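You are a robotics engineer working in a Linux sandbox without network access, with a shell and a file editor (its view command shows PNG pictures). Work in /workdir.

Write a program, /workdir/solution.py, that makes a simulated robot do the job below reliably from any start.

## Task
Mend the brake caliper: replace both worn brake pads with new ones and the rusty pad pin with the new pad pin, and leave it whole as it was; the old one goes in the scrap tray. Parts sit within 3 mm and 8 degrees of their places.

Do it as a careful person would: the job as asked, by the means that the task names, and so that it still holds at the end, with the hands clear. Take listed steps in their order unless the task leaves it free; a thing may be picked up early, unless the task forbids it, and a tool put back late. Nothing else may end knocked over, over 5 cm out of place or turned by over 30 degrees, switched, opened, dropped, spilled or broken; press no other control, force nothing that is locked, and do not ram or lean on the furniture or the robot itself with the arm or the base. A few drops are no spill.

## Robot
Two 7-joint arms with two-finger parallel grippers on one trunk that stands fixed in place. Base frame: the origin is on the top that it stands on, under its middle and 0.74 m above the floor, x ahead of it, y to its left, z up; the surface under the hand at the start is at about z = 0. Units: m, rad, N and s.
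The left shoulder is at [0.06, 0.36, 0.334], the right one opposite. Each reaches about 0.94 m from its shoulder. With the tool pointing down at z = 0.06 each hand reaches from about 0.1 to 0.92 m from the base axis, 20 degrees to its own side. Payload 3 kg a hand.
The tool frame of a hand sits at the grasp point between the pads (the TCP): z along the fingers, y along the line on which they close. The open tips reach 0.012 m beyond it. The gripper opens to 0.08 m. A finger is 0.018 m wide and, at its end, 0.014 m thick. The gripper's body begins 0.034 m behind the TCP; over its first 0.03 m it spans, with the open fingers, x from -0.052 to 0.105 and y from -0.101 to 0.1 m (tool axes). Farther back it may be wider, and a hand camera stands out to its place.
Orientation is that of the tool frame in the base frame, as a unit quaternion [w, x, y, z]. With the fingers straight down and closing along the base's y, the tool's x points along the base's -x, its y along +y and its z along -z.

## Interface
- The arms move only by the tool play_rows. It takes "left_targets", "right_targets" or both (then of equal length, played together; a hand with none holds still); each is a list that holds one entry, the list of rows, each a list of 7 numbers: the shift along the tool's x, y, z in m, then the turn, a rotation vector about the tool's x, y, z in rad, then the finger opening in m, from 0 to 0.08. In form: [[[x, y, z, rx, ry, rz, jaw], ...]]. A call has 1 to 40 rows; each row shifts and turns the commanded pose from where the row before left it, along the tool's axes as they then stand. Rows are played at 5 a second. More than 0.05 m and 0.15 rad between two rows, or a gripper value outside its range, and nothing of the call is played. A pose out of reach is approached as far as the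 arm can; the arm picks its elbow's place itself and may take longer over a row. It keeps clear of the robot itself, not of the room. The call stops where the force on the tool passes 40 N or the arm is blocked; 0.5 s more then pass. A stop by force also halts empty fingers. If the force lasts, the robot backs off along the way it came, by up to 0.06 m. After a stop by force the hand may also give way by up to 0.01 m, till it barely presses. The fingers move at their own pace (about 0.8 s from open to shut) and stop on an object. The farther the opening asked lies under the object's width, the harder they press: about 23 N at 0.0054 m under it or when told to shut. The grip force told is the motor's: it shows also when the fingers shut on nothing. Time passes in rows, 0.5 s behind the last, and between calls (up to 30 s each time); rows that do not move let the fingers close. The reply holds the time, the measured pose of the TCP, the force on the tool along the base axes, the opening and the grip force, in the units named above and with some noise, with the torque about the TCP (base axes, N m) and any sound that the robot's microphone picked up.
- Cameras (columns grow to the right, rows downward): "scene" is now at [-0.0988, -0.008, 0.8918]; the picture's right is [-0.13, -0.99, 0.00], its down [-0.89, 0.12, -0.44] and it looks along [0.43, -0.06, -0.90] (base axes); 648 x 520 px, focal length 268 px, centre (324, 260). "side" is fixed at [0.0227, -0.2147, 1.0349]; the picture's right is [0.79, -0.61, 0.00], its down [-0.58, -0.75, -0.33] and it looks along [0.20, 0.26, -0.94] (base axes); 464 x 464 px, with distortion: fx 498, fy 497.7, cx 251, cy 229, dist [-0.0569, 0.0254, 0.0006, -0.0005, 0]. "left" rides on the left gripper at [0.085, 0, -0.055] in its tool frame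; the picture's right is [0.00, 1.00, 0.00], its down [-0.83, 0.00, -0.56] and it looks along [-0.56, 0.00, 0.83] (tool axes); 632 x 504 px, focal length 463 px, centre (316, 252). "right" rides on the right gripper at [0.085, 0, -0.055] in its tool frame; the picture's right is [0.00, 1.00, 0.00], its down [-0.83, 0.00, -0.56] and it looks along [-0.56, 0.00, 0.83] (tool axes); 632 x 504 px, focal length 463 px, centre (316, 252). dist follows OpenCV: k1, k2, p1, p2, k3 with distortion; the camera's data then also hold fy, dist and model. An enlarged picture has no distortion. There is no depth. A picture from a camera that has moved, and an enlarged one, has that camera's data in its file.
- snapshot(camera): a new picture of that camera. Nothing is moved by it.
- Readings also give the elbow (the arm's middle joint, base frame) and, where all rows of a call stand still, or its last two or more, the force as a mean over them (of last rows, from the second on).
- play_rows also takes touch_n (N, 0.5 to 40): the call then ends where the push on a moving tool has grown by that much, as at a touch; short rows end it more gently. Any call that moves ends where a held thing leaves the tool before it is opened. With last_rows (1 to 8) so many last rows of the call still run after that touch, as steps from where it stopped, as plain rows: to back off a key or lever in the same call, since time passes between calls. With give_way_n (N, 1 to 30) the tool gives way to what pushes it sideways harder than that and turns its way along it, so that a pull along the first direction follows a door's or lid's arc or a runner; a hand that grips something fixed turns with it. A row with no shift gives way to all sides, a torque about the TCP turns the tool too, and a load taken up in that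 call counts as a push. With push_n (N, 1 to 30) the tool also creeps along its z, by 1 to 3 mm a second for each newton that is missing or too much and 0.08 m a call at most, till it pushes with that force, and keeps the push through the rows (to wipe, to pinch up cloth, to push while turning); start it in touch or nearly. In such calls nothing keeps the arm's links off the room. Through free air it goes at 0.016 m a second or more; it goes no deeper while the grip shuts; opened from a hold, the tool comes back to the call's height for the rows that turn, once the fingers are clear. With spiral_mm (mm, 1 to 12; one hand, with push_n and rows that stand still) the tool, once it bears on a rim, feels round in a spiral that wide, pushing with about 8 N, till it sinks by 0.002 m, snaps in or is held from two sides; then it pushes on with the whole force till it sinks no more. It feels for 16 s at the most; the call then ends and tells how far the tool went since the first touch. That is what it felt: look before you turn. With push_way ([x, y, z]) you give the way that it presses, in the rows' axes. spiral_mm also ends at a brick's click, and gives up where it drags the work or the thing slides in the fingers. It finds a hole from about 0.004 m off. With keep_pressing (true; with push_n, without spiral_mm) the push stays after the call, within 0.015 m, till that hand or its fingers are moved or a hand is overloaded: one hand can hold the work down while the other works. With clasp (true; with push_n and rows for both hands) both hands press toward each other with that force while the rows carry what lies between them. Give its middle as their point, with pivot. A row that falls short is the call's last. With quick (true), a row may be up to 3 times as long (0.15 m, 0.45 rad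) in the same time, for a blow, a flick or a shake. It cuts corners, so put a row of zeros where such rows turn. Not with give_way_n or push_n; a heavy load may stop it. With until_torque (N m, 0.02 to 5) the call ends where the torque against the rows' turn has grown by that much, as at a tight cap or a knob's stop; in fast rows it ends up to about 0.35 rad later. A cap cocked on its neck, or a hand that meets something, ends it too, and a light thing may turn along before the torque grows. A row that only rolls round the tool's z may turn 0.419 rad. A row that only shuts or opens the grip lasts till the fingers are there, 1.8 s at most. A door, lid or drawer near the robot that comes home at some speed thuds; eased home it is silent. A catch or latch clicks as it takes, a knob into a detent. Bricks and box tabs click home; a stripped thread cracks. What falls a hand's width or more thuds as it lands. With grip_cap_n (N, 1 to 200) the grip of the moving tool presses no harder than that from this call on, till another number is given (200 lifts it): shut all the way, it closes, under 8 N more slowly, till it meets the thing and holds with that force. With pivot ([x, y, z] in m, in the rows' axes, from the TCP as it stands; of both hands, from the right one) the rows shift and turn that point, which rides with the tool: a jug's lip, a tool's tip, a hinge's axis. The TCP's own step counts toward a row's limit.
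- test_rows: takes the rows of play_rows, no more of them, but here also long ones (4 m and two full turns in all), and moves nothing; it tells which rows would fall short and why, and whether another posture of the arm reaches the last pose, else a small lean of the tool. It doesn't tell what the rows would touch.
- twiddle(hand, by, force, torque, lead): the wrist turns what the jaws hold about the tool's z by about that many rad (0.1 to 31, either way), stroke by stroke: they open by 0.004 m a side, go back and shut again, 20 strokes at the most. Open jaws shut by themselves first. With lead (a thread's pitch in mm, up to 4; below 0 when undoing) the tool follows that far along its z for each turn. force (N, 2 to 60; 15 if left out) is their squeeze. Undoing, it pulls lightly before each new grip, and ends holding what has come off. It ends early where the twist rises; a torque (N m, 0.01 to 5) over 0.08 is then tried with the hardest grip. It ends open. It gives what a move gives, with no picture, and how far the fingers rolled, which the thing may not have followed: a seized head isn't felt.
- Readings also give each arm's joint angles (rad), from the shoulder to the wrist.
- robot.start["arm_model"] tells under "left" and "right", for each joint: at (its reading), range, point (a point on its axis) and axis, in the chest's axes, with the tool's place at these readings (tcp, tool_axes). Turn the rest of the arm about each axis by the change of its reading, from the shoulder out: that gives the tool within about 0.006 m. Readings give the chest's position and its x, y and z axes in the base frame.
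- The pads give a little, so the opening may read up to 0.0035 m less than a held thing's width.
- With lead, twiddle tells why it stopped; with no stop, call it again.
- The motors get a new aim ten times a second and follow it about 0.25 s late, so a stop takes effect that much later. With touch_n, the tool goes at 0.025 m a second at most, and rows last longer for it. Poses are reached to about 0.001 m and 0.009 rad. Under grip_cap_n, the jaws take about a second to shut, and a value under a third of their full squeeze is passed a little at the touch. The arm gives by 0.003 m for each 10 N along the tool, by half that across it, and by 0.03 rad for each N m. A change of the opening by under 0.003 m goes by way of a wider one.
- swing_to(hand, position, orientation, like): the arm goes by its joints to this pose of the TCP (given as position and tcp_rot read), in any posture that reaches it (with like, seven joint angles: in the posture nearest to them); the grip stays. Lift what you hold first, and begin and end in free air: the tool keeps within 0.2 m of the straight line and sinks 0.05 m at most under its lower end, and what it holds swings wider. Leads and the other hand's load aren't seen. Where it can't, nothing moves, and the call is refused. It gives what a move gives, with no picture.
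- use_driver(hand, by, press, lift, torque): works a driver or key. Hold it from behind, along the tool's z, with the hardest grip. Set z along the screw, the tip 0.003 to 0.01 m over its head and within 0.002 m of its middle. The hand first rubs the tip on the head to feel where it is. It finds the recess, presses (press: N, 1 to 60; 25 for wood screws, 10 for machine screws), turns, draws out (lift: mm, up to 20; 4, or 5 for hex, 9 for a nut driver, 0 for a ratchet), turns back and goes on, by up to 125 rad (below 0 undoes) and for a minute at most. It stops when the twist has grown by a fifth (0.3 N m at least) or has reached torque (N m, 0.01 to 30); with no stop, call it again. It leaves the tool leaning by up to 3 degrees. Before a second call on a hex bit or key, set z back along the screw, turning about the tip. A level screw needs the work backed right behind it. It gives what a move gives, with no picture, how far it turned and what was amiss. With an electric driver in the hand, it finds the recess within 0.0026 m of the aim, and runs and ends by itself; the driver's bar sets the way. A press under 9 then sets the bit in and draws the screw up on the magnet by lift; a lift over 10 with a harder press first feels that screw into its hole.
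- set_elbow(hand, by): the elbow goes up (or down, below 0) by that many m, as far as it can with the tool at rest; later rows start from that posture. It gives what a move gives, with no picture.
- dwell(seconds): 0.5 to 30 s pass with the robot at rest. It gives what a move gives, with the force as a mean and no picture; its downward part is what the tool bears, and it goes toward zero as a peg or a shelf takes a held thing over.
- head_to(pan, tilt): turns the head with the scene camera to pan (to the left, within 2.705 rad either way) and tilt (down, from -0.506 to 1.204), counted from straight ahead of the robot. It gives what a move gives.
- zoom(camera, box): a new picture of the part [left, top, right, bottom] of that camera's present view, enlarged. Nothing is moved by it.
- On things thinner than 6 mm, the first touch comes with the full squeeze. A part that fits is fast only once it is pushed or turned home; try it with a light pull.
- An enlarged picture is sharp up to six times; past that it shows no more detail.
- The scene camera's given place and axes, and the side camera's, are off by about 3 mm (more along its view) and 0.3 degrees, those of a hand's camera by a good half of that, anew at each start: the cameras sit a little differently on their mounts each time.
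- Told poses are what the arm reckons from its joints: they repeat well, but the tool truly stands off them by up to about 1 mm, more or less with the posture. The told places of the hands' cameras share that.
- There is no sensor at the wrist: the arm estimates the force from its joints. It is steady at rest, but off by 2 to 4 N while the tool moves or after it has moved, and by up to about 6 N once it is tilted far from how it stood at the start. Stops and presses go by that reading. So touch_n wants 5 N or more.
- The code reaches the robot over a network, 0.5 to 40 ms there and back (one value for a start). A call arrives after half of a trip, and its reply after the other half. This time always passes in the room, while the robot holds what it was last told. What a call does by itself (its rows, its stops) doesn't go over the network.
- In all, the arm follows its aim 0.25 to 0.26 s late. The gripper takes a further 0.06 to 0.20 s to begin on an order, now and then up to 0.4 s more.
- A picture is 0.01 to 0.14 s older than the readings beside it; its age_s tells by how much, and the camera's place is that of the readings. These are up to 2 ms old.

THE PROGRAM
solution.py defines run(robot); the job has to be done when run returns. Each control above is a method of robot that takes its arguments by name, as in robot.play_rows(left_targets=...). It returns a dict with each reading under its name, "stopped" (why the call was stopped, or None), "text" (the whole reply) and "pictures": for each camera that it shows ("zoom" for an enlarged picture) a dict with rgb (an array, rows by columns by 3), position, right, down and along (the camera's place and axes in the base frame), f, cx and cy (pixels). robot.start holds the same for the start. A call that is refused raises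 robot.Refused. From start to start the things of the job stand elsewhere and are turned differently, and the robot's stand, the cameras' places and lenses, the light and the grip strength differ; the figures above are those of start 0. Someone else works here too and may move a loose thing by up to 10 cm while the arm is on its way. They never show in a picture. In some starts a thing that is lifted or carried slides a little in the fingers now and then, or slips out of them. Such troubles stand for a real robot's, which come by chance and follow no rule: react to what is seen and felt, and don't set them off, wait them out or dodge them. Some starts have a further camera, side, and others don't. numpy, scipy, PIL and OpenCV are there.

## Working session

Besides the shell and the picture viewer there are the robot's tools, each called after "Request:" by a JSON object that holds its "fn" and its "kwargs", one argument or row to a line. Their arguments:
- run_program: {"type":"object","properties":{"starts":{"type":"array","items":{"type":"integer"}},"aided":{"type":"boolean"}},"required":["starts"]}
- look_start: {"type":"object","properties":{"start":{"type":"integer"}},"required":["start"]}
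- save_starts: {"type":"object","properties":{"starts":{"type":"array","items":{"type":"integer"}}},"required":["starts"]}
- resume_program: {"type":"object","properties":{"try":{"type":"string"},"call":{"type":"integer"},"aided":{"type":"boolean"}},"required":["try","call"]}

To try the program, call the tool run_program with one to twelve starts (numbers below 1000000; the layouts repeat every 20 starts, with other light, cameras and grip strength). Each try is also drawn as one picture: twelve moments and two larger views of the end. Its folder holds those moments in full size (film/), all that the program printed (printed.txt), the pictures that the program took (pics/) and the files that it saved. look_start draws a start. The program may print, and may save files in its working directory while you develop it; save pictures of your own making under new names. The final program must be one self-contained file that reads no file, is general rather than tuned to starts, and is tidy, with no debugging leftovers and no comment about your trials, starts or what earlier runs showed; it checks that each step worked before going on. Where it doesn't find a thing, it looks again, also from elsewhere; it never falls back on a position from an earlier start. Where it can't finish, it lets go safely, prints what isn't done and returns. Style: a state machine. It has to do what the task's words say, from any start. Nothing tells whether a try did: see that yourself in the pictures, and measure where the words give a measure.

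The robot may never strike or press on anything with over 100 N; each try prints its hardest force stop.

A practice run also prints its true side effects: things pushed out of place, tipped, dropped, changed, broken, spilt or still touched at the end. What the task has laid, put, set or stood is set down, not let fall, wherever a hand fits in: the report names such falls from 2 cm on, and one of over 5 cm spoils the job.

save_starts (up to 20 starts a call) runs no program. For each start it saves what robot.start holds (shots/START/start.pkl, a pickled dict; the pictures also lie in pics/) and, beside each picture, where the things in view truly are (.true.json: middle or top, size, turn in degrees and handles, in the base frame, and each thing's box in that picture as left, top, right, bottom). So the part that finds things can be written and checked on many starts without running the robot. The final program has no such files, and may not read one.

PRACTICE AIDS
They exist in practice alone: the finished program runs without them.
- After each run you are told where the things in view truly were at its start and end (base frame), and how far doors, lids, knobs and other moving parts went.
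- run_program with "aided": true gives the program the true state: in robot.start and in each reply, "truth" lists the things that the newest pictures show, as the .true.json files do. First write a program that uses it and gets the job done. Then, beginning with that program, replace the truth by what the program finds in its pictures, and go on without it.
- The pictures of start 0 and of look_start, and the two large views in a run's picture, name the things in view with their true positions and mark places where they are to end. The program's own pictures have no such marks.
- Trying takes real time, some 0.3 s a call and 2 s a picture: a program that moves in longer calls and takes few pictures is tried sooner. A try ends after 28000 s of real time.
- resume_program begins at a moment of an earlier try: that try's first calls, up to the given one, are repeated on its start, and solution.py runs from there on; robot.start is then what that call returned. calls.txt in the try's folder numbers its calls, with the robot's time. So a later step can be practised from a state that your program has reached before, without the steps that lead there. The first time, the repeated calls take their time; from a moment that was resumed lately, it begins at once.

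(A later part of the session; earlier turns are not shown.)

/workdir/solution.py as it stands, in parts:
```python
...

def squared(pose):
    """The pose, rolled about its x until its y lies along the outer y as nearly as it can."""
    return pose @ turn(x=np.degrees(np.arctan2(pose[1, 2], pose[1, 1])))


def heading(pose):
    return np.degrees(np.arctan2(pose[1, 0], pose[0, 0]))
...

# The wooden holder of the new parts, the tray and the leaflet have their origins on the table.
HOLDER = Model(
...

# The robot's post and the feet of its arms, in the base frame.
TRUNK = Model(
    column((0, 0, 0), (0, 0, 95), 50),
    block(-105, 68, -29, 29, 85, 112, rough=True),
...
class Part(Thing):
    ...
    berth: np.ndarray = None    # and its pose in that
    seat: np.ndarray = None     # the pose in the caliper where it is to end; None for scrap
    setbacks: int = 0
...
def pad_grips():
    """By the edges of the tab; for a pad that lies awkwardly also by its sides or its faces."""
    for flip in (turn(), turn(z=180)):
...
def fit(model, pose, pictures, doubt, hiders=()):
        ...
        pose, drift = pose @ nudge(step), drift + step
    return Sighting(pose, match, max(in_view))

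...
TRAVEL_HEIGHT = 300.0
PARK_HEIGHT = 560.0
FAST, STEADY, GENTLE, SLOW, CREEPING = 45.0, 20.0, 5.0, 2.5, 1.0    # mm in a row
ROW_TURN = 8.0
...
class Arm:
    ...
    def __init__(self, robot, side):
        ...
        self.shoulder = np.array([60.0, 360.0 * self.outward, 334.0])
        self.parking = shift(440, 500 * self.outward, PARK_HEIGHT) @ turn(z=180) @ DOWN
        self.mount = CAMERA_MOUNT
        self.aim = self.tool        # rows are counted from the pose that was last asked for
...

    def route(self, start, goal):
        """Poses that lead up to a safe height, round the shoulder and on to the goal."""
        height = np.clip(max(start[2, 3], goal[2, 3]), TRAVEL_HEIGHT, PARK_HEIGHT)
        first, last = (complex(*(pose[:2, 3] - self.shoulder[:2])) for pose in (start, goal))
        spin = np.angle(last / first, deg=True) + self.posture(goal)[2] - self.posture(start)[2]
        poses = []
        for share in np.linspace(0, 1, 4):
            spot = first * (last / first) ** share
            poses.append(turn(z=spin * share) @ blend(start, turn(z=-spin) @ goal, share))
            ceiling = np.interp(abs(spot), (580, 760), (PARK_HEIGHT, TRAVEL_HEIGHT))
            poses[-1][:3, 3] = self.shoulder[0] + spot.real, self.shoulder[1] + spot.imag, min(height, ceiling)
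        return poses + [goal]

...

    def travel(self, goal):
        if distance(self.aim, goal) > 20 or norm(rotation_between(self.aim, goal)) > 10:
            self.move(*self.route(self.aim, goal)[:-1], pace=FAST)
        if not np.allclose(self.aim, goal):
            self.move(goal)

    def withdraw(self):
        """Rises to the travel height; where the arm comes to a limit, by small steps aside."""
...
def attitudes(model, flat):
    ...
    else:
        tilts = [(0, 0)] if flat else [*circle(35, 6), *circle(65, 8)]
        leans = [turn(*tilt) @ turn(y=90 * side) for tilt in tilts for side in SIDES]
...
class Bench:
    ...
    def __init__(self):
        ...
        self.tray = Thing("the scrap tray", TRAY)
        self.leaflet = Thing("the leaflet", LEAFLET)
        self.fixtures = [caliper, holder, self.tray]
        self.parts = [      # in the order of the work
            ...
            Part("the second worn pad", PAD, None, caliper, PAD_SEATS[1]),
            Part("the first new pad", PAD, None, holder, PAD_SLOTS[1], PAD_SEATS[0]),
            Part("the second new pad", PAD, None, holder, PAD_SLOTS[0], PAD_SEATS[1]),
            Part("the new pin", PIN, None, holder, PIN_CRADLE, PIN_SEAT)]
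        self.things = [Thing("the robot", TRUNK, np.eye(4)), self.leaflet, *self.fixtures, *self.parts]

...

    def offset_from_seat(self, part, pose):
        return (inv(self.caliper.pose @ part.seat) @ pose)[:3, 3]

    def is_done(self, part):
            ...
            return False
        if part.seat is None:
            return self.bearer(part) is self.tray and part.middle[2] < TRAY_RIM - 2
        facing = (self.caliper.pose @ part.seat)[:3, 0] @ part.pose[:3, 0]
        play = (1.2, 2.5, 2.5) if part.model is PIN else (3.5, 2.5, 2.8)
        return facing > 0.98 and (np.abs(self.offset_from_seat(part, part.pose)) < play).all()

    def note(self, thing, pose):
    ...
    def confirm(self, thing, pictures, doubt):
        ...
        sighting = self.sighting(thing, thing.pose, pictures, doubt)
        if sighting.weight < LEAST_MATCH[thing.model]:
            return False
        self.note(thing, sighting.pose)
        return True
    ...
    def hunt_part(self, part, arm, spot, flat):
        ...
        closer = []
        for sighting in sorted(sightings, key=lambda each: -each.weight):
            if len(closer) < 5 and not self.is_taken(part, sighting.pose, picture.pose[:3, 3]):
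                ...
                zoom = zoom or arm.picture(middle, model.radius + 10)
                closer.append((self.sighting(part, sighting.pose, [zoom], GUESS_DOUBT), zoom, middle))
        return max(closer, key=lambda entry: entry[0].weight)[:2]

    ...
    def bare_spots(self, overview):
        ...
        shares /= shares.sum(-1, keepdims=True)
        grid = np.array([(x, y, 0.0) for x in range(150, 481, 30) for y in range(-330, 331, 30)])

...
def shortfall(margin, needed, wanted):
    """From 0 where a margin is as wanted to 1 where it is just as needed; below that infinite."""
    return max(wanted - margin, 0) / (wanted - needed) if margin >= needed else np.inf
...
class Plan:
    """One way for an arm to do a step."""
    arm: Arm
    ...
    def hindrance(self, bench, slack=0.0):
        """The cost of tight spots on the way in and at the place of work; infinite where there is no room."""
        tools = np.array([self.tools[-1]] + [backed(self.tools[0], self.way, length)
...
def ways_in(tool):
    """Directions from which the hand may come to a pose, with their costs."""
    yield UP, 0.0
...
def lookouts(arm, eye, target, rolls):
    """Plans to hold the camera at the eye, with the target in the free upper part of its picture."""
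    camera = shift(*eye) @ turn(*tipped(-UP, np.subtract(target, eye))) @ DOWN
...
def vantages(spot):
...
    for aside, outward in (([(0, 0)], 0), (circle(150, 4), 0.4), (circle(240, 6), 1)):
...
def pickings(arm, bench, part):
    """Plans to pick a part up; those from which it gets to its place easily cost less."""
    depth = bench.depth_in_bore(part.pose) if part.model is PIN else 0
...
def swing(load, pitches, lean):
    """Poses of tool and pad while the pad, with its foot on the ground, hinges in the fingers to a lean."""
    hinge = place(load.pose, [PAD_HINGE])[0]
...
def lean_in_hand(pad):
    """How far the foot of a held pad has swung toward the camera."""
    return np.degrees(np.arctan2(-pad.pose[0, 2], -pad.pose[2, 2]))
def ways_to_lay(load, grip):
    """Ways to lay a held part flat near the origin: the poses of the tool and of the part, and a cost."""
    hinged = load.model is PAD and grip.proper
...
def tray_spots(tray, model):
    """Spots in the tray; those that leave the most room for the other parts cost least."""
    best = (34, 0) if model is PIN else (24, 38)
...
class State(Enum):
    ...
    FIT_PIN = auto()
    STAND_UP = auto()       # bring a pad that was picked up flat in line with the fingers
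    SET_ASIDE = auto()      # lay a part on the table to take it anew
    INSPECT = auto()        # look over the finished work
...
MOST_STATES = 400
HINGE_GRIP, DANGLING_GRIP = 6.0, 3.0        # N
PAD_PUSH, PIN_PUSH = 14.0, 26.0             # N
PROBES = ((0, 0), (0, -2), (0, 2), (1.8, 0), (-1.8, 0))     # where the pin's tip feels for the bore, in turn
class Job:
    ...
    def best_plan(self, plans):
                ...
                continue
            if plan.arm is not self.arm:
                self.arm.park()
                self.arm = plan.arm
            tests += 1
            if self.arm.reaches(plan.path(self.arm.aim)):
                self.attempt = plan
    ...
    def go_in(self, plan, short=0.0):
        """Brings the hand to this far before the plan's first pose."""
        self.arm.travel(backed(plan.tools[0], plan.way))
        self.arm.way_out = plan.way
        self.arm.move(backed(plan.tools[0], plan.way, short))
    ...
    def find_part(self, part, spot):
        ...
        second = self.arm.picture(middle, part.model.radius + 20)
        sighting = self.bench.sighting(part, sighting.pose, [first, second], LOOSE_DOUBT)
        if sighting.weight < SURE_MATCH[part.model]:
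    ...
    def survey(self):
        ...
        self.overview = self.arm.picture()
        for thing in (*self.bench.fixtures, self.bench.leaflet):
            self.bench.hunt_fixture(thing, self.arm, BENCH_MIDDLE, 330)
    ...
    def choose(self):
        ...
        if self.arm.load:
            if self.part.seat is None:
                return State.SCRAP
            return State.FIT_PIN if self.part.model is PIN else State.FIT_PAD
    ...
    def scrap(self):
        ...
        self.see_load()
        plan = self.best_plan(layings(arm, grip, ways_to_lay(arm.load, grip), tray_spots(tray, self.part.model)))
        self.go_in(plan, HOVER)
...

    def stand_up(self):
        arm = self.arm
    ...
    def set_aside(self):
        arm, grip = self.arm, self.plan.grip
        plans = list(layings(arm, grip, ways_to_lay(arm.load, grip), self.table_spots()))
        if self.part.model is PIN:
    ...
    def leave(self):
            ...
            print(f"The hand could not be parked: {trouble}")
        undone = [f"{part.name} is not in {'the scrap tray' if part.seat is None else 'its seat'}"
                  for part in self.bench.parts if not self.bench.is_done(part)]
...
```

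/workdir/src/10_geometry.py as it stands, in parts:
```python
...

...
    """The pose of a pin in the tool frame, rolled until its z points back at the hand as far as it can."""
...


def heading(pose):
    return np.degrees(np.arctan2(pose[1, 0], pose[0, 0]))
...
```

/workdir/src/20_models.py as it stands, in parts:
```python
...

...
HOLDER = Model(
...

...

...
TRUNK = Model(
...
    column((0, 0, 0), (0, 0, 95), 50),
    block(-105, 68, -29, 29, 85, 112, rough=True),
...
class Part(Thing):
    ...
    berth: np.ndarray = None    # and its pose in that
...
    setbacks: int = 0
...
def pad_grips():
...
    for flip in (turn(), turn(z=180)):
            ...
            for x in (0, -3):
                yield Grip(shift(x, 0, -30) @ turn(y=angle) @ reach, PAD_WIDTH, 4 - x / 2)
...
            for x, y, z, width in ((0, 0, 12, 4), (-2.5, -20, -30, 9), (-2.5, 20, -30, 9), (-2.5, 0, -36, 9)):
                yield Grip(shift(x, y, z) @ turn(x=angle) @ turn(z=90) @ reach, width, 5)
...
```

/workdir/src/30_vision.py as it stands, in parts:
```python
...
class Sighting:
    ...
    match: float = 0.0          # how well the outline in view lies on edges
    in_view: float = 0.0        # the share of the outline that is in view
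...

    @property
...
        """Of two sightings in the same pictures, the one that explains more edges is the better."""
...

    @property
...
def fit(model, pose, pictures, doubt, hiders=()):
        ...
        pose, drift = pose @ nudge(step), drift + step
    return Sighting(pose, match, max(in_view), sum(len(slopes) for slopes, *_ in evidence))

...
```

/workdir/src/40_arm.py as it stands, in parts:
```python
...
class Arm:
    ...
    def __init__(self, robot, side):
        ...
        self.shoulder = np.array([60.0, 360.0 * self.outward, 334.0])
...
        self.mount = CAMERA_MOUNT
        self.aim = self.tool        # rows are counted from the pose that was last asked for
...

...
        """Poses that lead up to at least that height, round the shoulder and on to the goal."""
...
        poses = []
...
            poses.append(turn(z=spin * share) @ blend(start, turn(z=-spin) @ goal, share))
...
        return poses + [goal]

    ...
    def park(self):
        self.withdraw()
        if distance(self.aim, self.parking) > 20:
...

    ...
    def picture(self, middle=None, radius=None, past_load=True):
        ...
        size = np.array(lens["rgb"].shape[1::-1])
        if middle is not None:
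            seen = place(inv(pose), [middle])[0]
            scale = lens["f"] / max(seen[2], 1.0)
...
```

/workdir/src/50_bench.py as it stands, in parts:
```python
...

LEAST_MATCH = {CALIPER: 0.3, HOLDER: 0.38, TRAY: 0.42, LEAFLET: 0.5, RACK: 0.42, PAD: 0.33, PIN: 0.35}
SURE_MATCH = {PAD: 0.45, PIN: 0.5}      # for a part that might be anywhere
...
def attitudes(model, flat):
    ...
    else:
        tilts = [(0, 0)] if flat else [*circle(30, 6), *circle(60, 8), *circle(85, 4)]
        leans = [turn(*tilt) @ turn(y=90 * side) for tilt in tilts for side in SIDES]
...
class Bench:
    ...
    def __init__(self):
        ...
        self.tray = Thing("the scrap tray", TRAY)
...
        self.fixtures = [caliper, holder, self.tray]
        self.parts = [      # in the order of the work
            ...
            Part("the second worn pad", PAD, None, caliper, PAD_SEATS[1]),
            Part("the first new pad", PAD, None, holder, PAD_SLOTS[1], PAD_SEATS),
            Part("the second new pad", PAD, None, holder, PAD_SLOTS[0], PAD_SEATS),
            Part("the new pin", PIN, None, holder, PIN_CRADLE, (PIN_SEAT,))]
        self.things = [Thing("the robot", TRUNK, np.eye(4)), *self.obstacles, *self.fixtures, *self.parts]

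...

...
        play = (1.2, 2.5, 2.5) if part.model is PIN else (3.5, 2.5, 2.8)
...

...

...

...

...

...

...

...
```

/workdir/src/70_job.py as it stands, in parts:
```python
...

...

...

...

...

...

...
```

```bash
cd /workdir && cat > src/60_plans.py <<'E'


# ------------------------------------------------------------------------------------- planning

MOST_SLANT = 62.0
PIN_STANDOFF = PIN_LENGTH + 5


def shortfall(margin, needed, wanted):
    """From 0 where a margin is as wanted to 1 where it is just as needed; below that infinite."""
    return max(wanted - margin, 0) / (wanted - needed) if margin >= needed else np.inf


@dataclass(eq=False)
class Plan:
    """One way for an arm to do a step."""
    arm: Arm
    tools: list                 # the tool's poses at the place of work
    width: float                # of what is between the fingers
    cost: float
    way: np.ndarray             # the direction from which the hand comes and in which it leaves
    grip: Grip = None
    laid: list = ()             # the poses that a part takes while it is laid down
    seat: np.ndarray = None     # the pose in the caliper at which a part is let go
    onward: "Plan" = None       # the step after this one, which has to be possible as well
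    opening: float = None       # the widest for which there is room

    def __post_init__(self):
        roll = abs(self.arm.posture(self.tools[-1])[2])
        self.cost += slant(self.tools[-1]) / 15 + 3 * shortfall(180 - roll, 20, 55)
        self.cost += self.onward.cost if self.onward else 0

    def crowding(self, bench, *checks, slack=0.0):
        """The cost of how near points come to things; a check is points, gaps needed and wanted, and a weight."""
        cost = 0.0
        for points, needed, wanted, weight in checks:
            if cost < np.inf:
                points = np.reshape(points, (-1, 3))
                gap = min(points[:, 2].min(), bench.room(points, wanted), self.arm.neighbour.gaps(points, wanted).min())
                cost += weight * shortfall(gap + slack, needed, wanted)
        return cost

    def hindrance(self, bench, slack=0.0):
        """The cost of tight spots on the way in and at the place of work; infinite where there is no room."""
        tools = [self.tools[-1], *(backed(self.tools[0], self.way, back) for back in (0, 12, 30, 60, 100, 150, 210, 290))]
        if distance(self.tools[0], self.tools[-1]) > 5:
            tools += [backed(self.tools[-1], self.way, back) for back in (20, 50, 100, 160, 290)]
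        tools = np.array(tools)
        for spare, risk in ((12, 0.0), (6, 1.5)):
            self.opening = min(self.width + spare, 80.0)
            cost = risk + self.crowding(bench, (place(tools, finger_skin(self.opening)), 0.1, 1, 0.5), slack=slack)
            if cost < np.inf:
                break
        if self.laid and cost < np.inf:
            footprint = place(np.array(self.laid), points_along(self.arm.load.model.edges, 6)[0])
            footprint[..., 2] = footprint[..., 2].min() + 7
            cost += self.crowding(bench, (footprint, 2.5, 5, 2.5))
        if cost < np.inf:
            cost += self.crowding(bench, (place(tools, HAND_SKIN), 4, 20, 4), slack=2 * slack)
        if cost < np.inf:
            bones = np.array([self.arm.bones(tool) for tool in tools])
            spans = norm(bones[:, 0] - self.arm.shoulder, axis=1)
            cost += 8 * shortfall(spans.min(), 130, 300) + 3 * shortfall(720 - spans.max(), 5, 70)
            cost += self.crowding(bench, (bones, 45, 80, 4), slack=8 * slack)
        return cost + (self.onward.hindrance(bench, slack) if self.onward and cost < np.inf else 0)

    def resembles(self, other):
        apart = np.abs(self.tools[0] - other.tools[0])
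        return self.arm is other.arm and apart[:, :3].max() < 0.2 and apart.max() < 10

    def route(self, bench, start):
        """The lowest route with room from a pose to where the way in begins; empty if there is none."""
        for height in (TRAVEL_HEIGHT, 400, 500):
            route = self.arm.route(start, backed(self.tools[0], self.way), height)
            tools = np.array(route[1:-2])
            if self.crowding(bench, (place(tools, finger_skin(80)), 30, 31, 1), (place(tools, HAND_SKIN), 10, 11, 1),
                             ([self.arm.bones(tool) for tool in tools], 45, 46, 1)) < np.inf:
                return route
        return []

    def path(self, bench, start):
        """All the poses from a pose on, with those of the step after; empty if there is no route."""
        route, leaving = self.route(bench, start), backed(self.tools[-1], self.way)
        sequel = self.onward.path(bench, leaving) if self.onward else [leaving]
        return route and sequel and [*route, self.tools[0], self.tools[-1], leaving, *sequel]


def ways_in(tool):
    """Directions from which the hand may come to a pose, with their costs."""
    yield UP, 0.0
    if slant(tool) > 10:
        yield unit(UP - tool[:3, 2]), 0.5
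        yield -tool[:3, 2], 1.0


def lookouts(arm, eye, target, rolls):
    """Plans to hold the camera at the eye, with the target in the free upper part of its picture."""
    camera = shift(*eye) @ turn(*tipped(-UP, np.subtract(target, eye))) @ DOWN
    for roll in rolls:
        tool = camera @ turn(z=roll) @ turn(x=-15 if arm.load else -4) @ inv(arm.mount)
        yield Plan(arm, [tool], 80.0, norm(rotation_between(arm.aim, tool)) / 90, UP)


def vantages(spot):
    """Eyes and spots on the table to look at, in ever wider rings around a spot."""
    for aside, outward in (([(0, 0)], 0), (circle(150, 4), 0.4), (circle(240, 6), 1)):
        for offset in aside:
            eye = np.clip(spot[:2] + offset, (150, -380), (440, 380))
            yield np.append(eye, 480), np.append(spot[:2] + np.multiply(offset, outward), 0)


def fittings(arm, bench, part, grip, held):
    """Plans to bring a part that is held so to a free seat in the caliper."""
    if not grip.proper:
        return
    if part.model is PIN:
        choices = [(PIN_SEAT @ turn(x=roll), (PIN_STANDOFF, 1.5), 0.0) for roll in (0, -20, 20)]
        held = DOWN @ rolled_upright(DOWN @ held)
    else:
        choices = [(seat @ shift(z=height), (0,), height / 3) for seat in bench.free_seats(part) for height in (0, 6)]
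    for seat, stations, cost in choices:
        tools = [bench.caliper.pose @ seat @ shift(x) @ inv(held) for x in stations]
        if slant(tools[0]) < MOST_SLANT:
            yield Plan(arm, tools, grip.width, cost, UP, seat=seat)


def pickings(arm, bench, part):
    """Plans to pick a part up; those from which it gets to its place easily cost less."""
    depth = bench.depth_in_bore(part.pose) if part.model is PIN else 0
    guided = depth > 0 or part.model is PAD and part.pose[2, 2] > 0.95
    for grip in GRIPS[part.model]:
        tool = part.pose @ grip.pose
        if slant(tool) > MOST_SLANT:
            continue
        tools = [tool, shift(*bench.caliper.pose[:3, 0] * depth) @ tool]
        if part.seats:
            sequels = [(None, 12.0)] + [(plan, 0.0) for plan in fittings(arm, bench, part, grip, inv(grip.pose))]
        else:
            sequels = [(None, 10 * shortfall(norm((bench.tray.middle - arm.shoulder)[:2]), 0, 400))]
        for (way, detour), (onward, delay) in itertools.product([(UP, 0.0)] if guided else ways_in(tool), sequels):
            yield Plan(arm, tools, grip.width, grip.cost + detour + delay, way, grip, onward=onward)


def swing(load, pitch, lean):
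    """Poses of tool and pad while the pad, with its foot on the ground, hinges in the fingers to a lean."""
    hinge = place(load.pose, [PAD_HINGE])[0]
    tools, poses = [], []
    for angle in np.linspace(0, lean - pitch - lean_in_hand(load), 7):
        held = shift(*hinge) @ turn(y=angle) @ shift(*-hinge) @ load.pose
        pose = DOWN @ turn(y=pitch) @ held
        poses.append(PAD.resting(shift(*-place(pose, [(0, 0, -PAD_FOOT)])[0]) @ pose, -0.7))
        tools.append(poses[-1] @ inv(held))
    return tools, poses


def lean_in_hand(pad):
    """How far the foot of a held pad has swung toward the camera."""
    return np.degrees(np.arctan2(-pad.pose[0, 2], -pad.pose[2, 2]))


def ways_to_lay(load, grip):
    """Ways to lay a held part flat near the origin: the poses of the tool and of the part, and a cost."""
    if load.model is PAD and grip.proper:
        for side, pitch in itertools.product(SIDES, (20, 12, 0)):
            if 10 < pitch + side * lean_in_hand(load) < 70:
                yield *swing(load, side * pitch, side * 76), (20 - pitch) / 10 + (side < 0)
    axis = (DOWN @ load.pose)[:3, 0]
    for aim in [axis * (1, 1, 0)] if load.model is PIN else [UP, -UP]:
        levelling = tipped(axis, aim)
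        for angle in {min(norm(levelling), limit) for limit in (0, 15, 30, 45) if norm(levelling) - limit < 65}:
            for roll in (0, -20, 20) if load.model is PIN else (0,):
                pose = load.model.resting(turn(*unit(levelling) * angle) @ DOWN @ load.pose @ turn(x=roll), 0.3)
                yield [pose @ inv(load.pose)], [pose], (norm(levelling) - angle) / 8


def layings(arm, grip, spots):
    """Plans to lay the held part at each spot (a pose and a cost), with the hand turned every way."""
    ways = ways_to_lay(arm.load, grip)
    for (tools, poses, cost), (spot, remoteness), yaw in itertools.product(ways, spots, range(0, 360, 30)):
        frame = spot @ turn(z=yaw) @ shift(*-place(poses[-1], [arm.load.model.middle])[0, :2])
        yield Plan(arm, [frame @ tool for tool in tools], grip.width, cost + remoteness + (yaw % 90 > 0), UP,
                   laid=[frame @ pose for pose in poses])


def tray_spots(tray, model):
    """Spots in the tray; those that leave the most room for the other parts cost least."""
    best = (34, 0) if model is PIN else (24, 38)
    for x, y in itertools.product((-best[0], 0, best[0]), (-38, 0, 38)):
        yield tray.pose @ shift(x, y, TRAY_FLOOR), norm(np.abs((x, y)) - best) / 15
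E
python3 - <<'E'
exec(open('dev/sub.py').read())
sub('src/10_geometry.py',("""def squared(pose):
    \"\"\"The pose, rolled about its x until its y lies along the outer y as nearly as it can.\"\"\"
    return pose @ turn(x=np.degrees(np.arctan2(pose[1, 2], pose[1, 1])))


""",""),
("""def heading(pose):""","""def squared(held):
    \"\"\"The pose of a pin in the tool frame, rolled until its z points back at the hand as far as it can.\"\"\"
    return DOWN @ rolled_upright(DOWN @ held)


def heading(pose):"""))
sub('src/60_plans.py',("held = DOWN @ rolled_upright(DOWN @ held)","held = squared(held)"))
sub('src/20_models.py',
("# The wooden holder of the new parts, the tray and the leaflet have their origins on the table.","# The wooden holder of the new parts, the tray, the leaflet and the wire rack have their origins on the table."),
("""# The robot's post and the feet of its arms, in the base frame.
TRUNK = Model(
""","""RACK = Model(
    block(-204, 10, -12.5, 12.5, 0, 4),
    block(-6, 6, -6, 6, 4, 350),
    block(-8, 8, 7, 400, 0, 350, rough=True),
    block(-8, 8, -8, 400, 351, 410, rough=True),
    block(-135, 0, 50, 400, 310, 350, rough=True))

# The robot's post, the feet of its arms and the far end of its work space, in the base frame.
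TRUNK = Model(
    block(680, 900, -900, 900, 0, 900, rough=True),
"""),
("    seat: np.ndarray = None     # the pose in the caliper where it is to end; None for scrap","    seats: tuple = ()           # the poses in the caliper where it may end; none for scrap"),
("""By the edges of the tab; for a pad that lies awkwardly also by its sides or its faces.""","""By the edges of the tab; for a pad that lies awkwardly also by other edges or by its faces."""),
("""                yield Grip(shift(x, 0, -30) @ turn(y=angle) @ reach, PAD_WIDTH, 4 - x / 2)
""","""                yield Grip(shift(x, 0, -30) @ turn(y=angle) @ reach, PAD_WIDTH, 4 - x / 2)
            for x, y, z, width in ((0, 0, -13.7, 63.5), (0, -21, -28.2, 34.7), (0, 21, -28.2, 34.7),
                                   (-6, -15, -30.7, 23.3), (-6, 15, -30.7, 23.3)):
                yield Grip(shift(x, y, z) @ turn(x=90) @ turn(y=angle) @ reach, width, 5)
"""))
sub('src/30_vision.py',
("""    in_view: float = 0.0        # the share of the outline that is in view
""","""    in_view: float = 0.0        # the share of the outline that is in view
    extent: int = 0             # the number of its points in view

    @property
    def merit(self):
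        \"\"\"Of two sightings in the same pictures, the one that explains more edges is the better.\"\"\"
        return (self.weight - 0.25) * self.extent
"""),
("Sighting(pose, match, max(in_view))","Sighting(pose, match, max(in_view), sum(len(slopes) for slopes, *_ in evidence))"))
sub('src/40_arm.py',
("PARK_HEIGHT = 560.0\n",""),
("""        self.parking = shift(440, 500 * self.outward, PARK_HEIGHT) @ turn(z=180) @ DOWN
""","""        self.parking = shift(60, 730 * self.outward, 680) @ turn(z=180 + 90 * self.outward) @ DOWN
        beside = -360 * self.outward
        self.neighbour = Model(     # the other arm, parked
            column((60, beside, 0), (60, beside, 280), 75), block(-80, 200, beside - 75, beside + 75, 260, 760))
"""),
("""    def route(self, start, goal):
        \"\"\"Poses that lead up to a safe height, round the shoulder and on to the goal.\"\"\"
        height = np.clip(max(start[2, 3], goal[2, 3]), TRAVEL_HEIGHT, PARK_HEIGHT)
        first, last = (complex(*(pose[:2, 3] - self.shoulder[:2])) for pose in (start, goal))
        spin = np.angle(last / first, deg=True) + self.posture(goal)[2] - self.posture(start)[2]
        poses = []
        for share in np.linspace(0, 1, 4):
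            spot = first * (last / first) ** share
""","""    def route(self, start, goal, height):
        \"\"\"Poses that lead up to at least that height, round the shoulder and on to the goal.\"\"\"
        first, last = (np.log(complex(*(pose[:2, 3] - self.shoulder[:2]))) for pose in (start, goal))
        spin = np.degrees((last - first).imag) + self.posture(goal)[2] - self.posture(start)[2]
        poses = []
        for share, level in zip(np.linspace(0, 1, 7), np.linspace(start[2, 3], goal[2, 3], 7)):
            spot = np.exp(first + (last - first) * share)
"""),
("""            ceiling = np.interp(abs(spot), (580, 760), (PARK_HEIGHT, TRAVEL_HEIGHT))
            poses[-1][:3, 3] = self.shoulder[0] + spot.real, self.shoulder[1] + spot.imag, min(height, ceiling)
""","""            ceiling = np.interp(abs(spot), (580, 760), (560, TRAVEL_HEIGHT))
            poses[-1][:3, 3] = *self.shoulder[:2] + (spot.real, spot.imag), max(level, min(height, ceiling))
"""),
("""    def travel(self, goal):
        if distance(self.aim, goal) > 20 or norm(rotation_between(self.aim, goal)) > 10:
            self.move(*self.route(self.aim, goal)[:-1], pace=FAST)
        if not np.allclose(self.aim, goal):
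            self.move(goal)

""",""),
("""        if distance(self.aim, self.parking) > 20:
            self.travel(self.parking)""","""        if distance(self.aim, self.parking) > 20:
            self.move(*self.route(self.aim, self.parking, 450), pace=FAST)"""),
("""        if middle is not None:
            seen""","""        if middle is not None:
            seen"""))
sub('src/50_bench.py',
("LEAFLET: 0.5,","LEAFLET: 0.5, RACK: 0.42,"),
("[*circle(35, 6), *circle(65, 8)]","[*circle(30, 6), *circle(60, 8), *circle(85, 4)]"),
("""        self.leaflet = Thing("the leaflet", LEAFLET)
""","""        self.obstacles = [Thing("the leaflet", LEAFLET), Thing("the wire rack", RACK)]
"""),
("PAD_SLOTS[1], PAD_SEATS[0])","PAD_SLOTS[1], PAD_SEATS)"),("PAD_SLOTS[0], PAD_SEATS[1])","PAD_SLOTS[0], PAD_SEATS)"),("PIN_CRADLE, PIN_SEAT)]","PIN_CRADLE, (PIN_SEAT,))]"),
("self.leaflet, *self.fixtures","*self.obstacles, *self.fixtures"),
("""    def offset_from_seat(self, part, pose):
        return (inv(self.caliper.pose @ part.seat) @ pose)[:3, 3]
""","""    def sits_in(self, part, seat):
        offset = inv(self.caliper.pose @ seat) @ part.pose
        play = (1.2, 2.5, 2.5) if part.model is PIN else (3.5, 2.5, 2.8)
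        return offset[0, 0] > 0.98 and (np.abs(offset[:3, 3]) < play).all()

    def free_seats(self, pad):
        return [seat for seat in pad.seats
                if not any(other.model is PAD and self.sits_in(other, seat) for other in self.others(pad))]
"""),
("""        if part.seat is None:
            return self.bearer(part) is self.tray and part.middle[2] < TRAY_RIM - 2
        facing = (self.caliper.pose @ part.seat)[:3, 0] @ part.pose[:3, 0]
        play = (1.2, 2.5, 2.5) if part.model is PIN else (3.5, 2.5, 2.8)
        return facing > 0.98 and (np.abs(self.offset_from_seat(part, part.pose)) < play).all()
""","""        if part.seats:
            return any(self.sits_in(part, seat) for seat in part.seats)
        return self.bearer(part) is self.tray and part.middle[2] < TRAY_RIM - 2
"""),
("""        for sighting in sorted(sightings, key=lambda each: -each.weight):""","""        for sighting in sorted(sightings, key=lambda each: -each.merit):"""),
("""                closer.append((self.sighting(part, sighting.pose, [zoom], GUESS_DOUBT), zoom, middle))
        return max(closer, key=lambda entry: entry[0].weight)[:2]""","""                closer.append((self.either_face(part, sighting.pose, [zoom], GUESS_DOUBT), zoom, middle))
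        return max(closer, key=lambda entry: entry[0].merit)[:2]"""),
("""    def confirm(self, thing, pictures, doubt):""","""    def either_face(self, part, pose, pictures, doubt):
        \"\"\"The sighting of a part near a pose; a pad is also tried with its lining on the other side.\"\"\"
        poses = [pose] if part.model is PIN else [pose, pose @ turn(z=180)]
        return max((self.sighting(part, each, pictures, doubt) for each in poses), key=lambda each: each.merit)

    def confirm(self, thing, pictures, doubt):"""),
("        if sighting.weight < LEAST_MATCH[thing.model]:\n            return False\n        self.note(thing, sighting.pose)","        if sighting.weight < LEAST_MATCH[thing.model] or sighting.in_view < 0.3:\n            return False\n        self.note(thing, sighting.pose)"))
s=open('src/70_job.py').read()
a=s.index("    def stand_up(self):"); b=s.index("    def set_aside(self):")
s=s[:a]+s[b:]
a=s.index("    def fit_pad(self):"); b=s.index("    def set_aside(self):")
s=s[:a]+'''    def fit_pad(self):
        arm, part, caliper = self.arm, self.part, self.bench.caliper
        plan = self.plan_to_fit()
        if plan is None:
            return State.SET_ASIDE
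        self.go_in(plan, 75)
        self.confirm(caliper, STANDING_DOUBT)
        if not self.see_load():
            raise Trouble("it is not seen clearly in the fingers")

        def tool(inward, height):
            return caliper.pose @ plan.seat @ shift(-inward, 0, height - plan.seat[2, 3]) @ inv(arm.load.pose)

        # The foot enters well clear of the housing's edge, then moves out so that the lining passes the disc.
        arm.move(tool(2, 70), tool(2, 58), pace=GENTLE)
        arm.settle()
        arm.feel(tool(2, 54), tool(2, 31), tool(-0.6, 29), tool(-0.6, 22), tool(0, 16), tool(0, plan.seat[2, 3] - 1),
                 force=PAD_PUSH)
        if distance(arm.tool, tool(0, 0)) > 12:
            raise Trouble("it caught on its way into the caliper")
        self.let_go(plan.opening)
        self.bench.note(part, tool(0, 0.5) @ inv(arm.tool) @ part.pose)
        arm.move(backed(arm.aim, UP, 20), pace=GENTLE)
        return self.check_place(caliper, SEATED_DOUBT)

    def fit_pin(self):
        arm, caliper = self.arm, self.bench.caliper
        plan = self.plan_to_fit()
        if plan is None:
            return State.SET_ASIDE
        probe = np.array(next(self.probes))

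        def tool(outward, aside=probe):
            return caliper.pose @ shift(outward, *aside) @ plan.seat @ inv(squared(arm.load.pose))

        self.go_in(plan, 80)
        arm.move(backed(plan.tools[-1], UP, 50))
        arm.settle()
        self.confirm(caliper, STANDING_DOUBT)
        arm.move(backed(tool(PIN_STANDOFF + 8), UP, 40), tool(PIN_STANDOFF + 8))
        arm.settle()
        if not self.see_load():
            raise Trouble("it is not seen clearly in the fingers")
        arm.move(tool(PIN_STANDOFF + 4), tool(PIN_STANDOFF), pace=GENTLE)
        arm.settle()
        if arm.feel(tool(PIN_STANDOFF - 2), tool(PIN_LENGTH - 6), pace=CREEPING, force=10):
            raise Trouble("its tip missed the bore")
        if arm.feel(tool(18, probe / 2), force=15) or arm.feel(tool(10, probe / 2), pace=CREEPING, force=15):
            raise Trouble("it caught on its way through the pads")
        arm.feel(tool(-4, probe / 2), pace=CREEPING, force=PIN_PUSH)
        self.let_go(plan.opening)
        arm.move(backed(arm.aim, UP, 15), pace=GENTLE)
        return self.check_place(caliper, SEATED_DOUBT)

'''+s[b:]
open('src/70_job.py','w').write(s)
sub('src/70_job.py',
("    STAND_UP = auto()       # bring a pad that was picked up flat in line with the fingers\n",""),
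("HINGE_GRIP, DANGLING_GRIP = 6.0, 3.0        # N\nPAD_PUSH, PIN_PUSH = 14.0, 26.0             # N","HINGE_GRIP, PAD_PUSH, PIN_PUSH = 6.0, 14.0, 26.0            # N"),
("""            if plan.arm is not self.arm:
                self.arm.park()
                self.arm = plan.arm
            tests += 1
            if self.arm.reaches(plan.path(self.arm.aim)):""","""            path = plan.path(self.bench, plan.arm.aim)
            if path and plan.arm is not self.arm:
                self.arm.park()
                self.arm = plan.arm
            tests += 1
            if path and self.arm.reaches(path):"""),
("        self.arm.travel(backed(plan.tools[0], plan.way))\n","        self.arm.move(*plan.route(self.bench, self.arm.aim), pace=FAST)\n"),
("self.bench.sighting(part, sighting.pose, [first, second], LOOSE_DOUBT)","self.bench.either_face(part, sighting.pose, [first, second], LOOSE_DOUBT)"),
("""    def let_go(self, opening):""","""    def plan_to_fit(self):
        \"\"\"Sees the caliper with the hand that holds the part, and plans the fit; None if the grip does not allow it.\"\"\"
        self.look_over(self.bench.caliper)
        self.see_load()
        with contextlib.suppress(NoRoom):
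            return self.best_plan(fittings(self.arm, self.bench, self.part, self.plan.grip, self.arm.load.pose))
        return None

    def check_place(self, fixture, doubt):
        \"\"\"Looks whether the part has stayed where it was put.\"\"\"
        if not self.look_over(fixture):
            return self.miss(fixture)
        return State.CHOOSE if self.confirm(self.part, doubt) else self.miss(self.part)

    def let_go(self, opening):"""),
("(*self.bench.fixtures, self.bench.leaflet)","self.bench.fixtures + self.bench.obstacles"),
("            if self.part.seat is None:\n","            if not self.part.seats:\n"),
("layings(arm, grip, ways_to_lay(arm.load, grip), tray_spots","layings(arm, grip, tray_spots"),
("layings(arm, grip, ways_to_lay(arm.load, grip), self.table_spots())","layings(arm, grip, self.table_spots())"),
("""        if not self.look_over(tray):
            return self.miss(tray)
        return State.CHOOSE if self.confirm(self.part, (12, 8, 8, 10, 20, 10)) else self.miss(self.part)
""","""        return self.check_place(tray, (12, 8, 8, 10, 20, 10))
"""),
("'the scrap tray' if part.seat is None else 'its seat'","'its seat' if part.seats else 'the scrap tray'"))
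sub('src/50_bench.py',("range(150, 481, 30)","range(180, 451, 30)"))
E
cat > dev/mc.py <<'E'
exec(open('/workdir/dev/show.py').read().split("if __name__")[0])
class R: start=pickle.load(open('/workdir/shots/0/start.pkl','rb'))
arms=[Arm(R,'right'),Arm(R,'left')]
for a in arms: a.aim=a.parking
def bench_of(s,done=0):
    b=Bench(); t=truth_of(s)
    b.caliper.pose,b.holder.pose,b.tray.pose,b.obstacles[0].pose=t['caliper'],t['holder'],t['tray'],t['leaflet']
    b.obstacles[1].pose=shift(t['caliper'][0,3]+258,t['caliper'][1,3]+274)
    for k,p in enumerate(b.parts):
        p.pose=p.source.pose@p.berth if k>=done else (b.caliper.pose@p.seats[min(k-3,len(p.seats)-1)] if p.seats else None)
    return b
def best(b,plans):
    q=[(p.cost,n,False,p) for n,p in enumerate(plans) if p.cost<np.inf]; heapq.heapify(q)
    while q:
        c,n,ok,p=heapq.heappop(q)
        if ok:
            if p.path(b,p.arm.aim): return c,p
            continue
        c+=p.hindrance(b)
        if c<np.inf: heapq.heappush(q,(c,n,True,p))
    return np.inf,None
def desc(c,p): return 'NONE' if p is None else f'{p.arm.side[0]}{c:.1f}/s{slant(p.tools[0]):.0f}'+('+' if p.onward else '')
E
python3 - <<'E'
exec(open('/workdir/dev/mc.py').read())
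for s in range(20):
    out=[]; t=time.time()
    for k in range(6):
        b=bench_of(s,k); out.append(desc(*best(b,(p for a in arms for p in pickings(a,b,b.parts[k])))))
    print(s,*out,f'{time.time()-t:.0f}s')
E
```

```text
0 l3.3/s0 r1.0/s0 r0.3/s0 l5.0/s15+ l0.3/s0+ l23.1/s33 24s
1 l0.2/s0 l0.2/s0 l0.2/s0 l0.5/s0+ l18.5/s0 l8.1/s21+ 10s
2 r2.2/s0 r0.0/s0 r0.0/s0 l0.0/s0+ r5.8/s0+ l2.0/s15+ 2s
3 r1.3/s0 r0.0/s0 r0.0/s0 l1.2/s0+ r4.4/s0+ l2.5/s15+ 2s
4 l3.1/s0 r0.0/s0 r0.0/s0 l3.7/s15+ r7.7/s0+ l4.3/s15+ 5s
5 l2.2/s0 r0.0/s0 r0.0/s0 l0.0/s0+ r2.5/s0+ l0.7/s0+ 1s
6 l0.8/s0 l0.8/s0 l0.8/s0 l1.1/s0+ r7.7/s0+ r18.1/s15+ 19s
7 l0.9/s0 l0.9/s0 l0.9/s0 l0.9/s0+ r6.7/s30+ l5.6/s15+ 5s
8 r1.0/s0 r0.0/s0 r0.0/s0 l0.0/s0+ r3.6/s0+ l3.4/s15+ 2s
9 r1.0/s0 r0.0/s0 r0.0/s0 l0.0/s0+ r4.5/s15+ l0.7/s0+ 1s
10 r3.2/s15 r0.0/s0 r0.0/s0 l4.0/s15+ r6.2/s0+ l2.8/s0+ 3s
11 r1.0/s0 r0.0/s0 r0.0/s0 l3.9/s0+ r5.9/s0+ NONE 23s
12 r1.0/s0 r0.0/s0 r0.0/s0 l0.0/s0+ r3.4/s15+ l2.0/s15+ 1s
13 l1.6/s0 r0.0/s0 r0.0/s0 l0.6/s0+ l1.3/s0+ l5.1/s15+ 4s
14 r1.0/s0 r0.0/s0 r0.0/s0 r5.3/s15+ r2.8/s0+ NONE 25s
15 r2.9/s15 r0.0/s0 r0.0/s0 l1.6/s0+ r5.9/s0+ l2.0/s15+ 2s
16 r3.2/s15 r0.0/s0 r0.0/s0 r1.8/s0+ r3.3/s0+ l0.7/s0+ 2s
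17 r2.9/s15 r0.0/s0 r0.0/s0 l1.8/s0+ l6.1/s15+ l2.0/s15+ 2s
18 r2.9/s15 r0.0/s0 r0.0/s0 l0.0/s0+ r6.0/s0+ l1.3/s0+ 2s
19 r1.0/s0 r0.0/s0 r0.0/s0 r0.0/s0+ r2.0/s0+ l2.0/s15+ 1s
```

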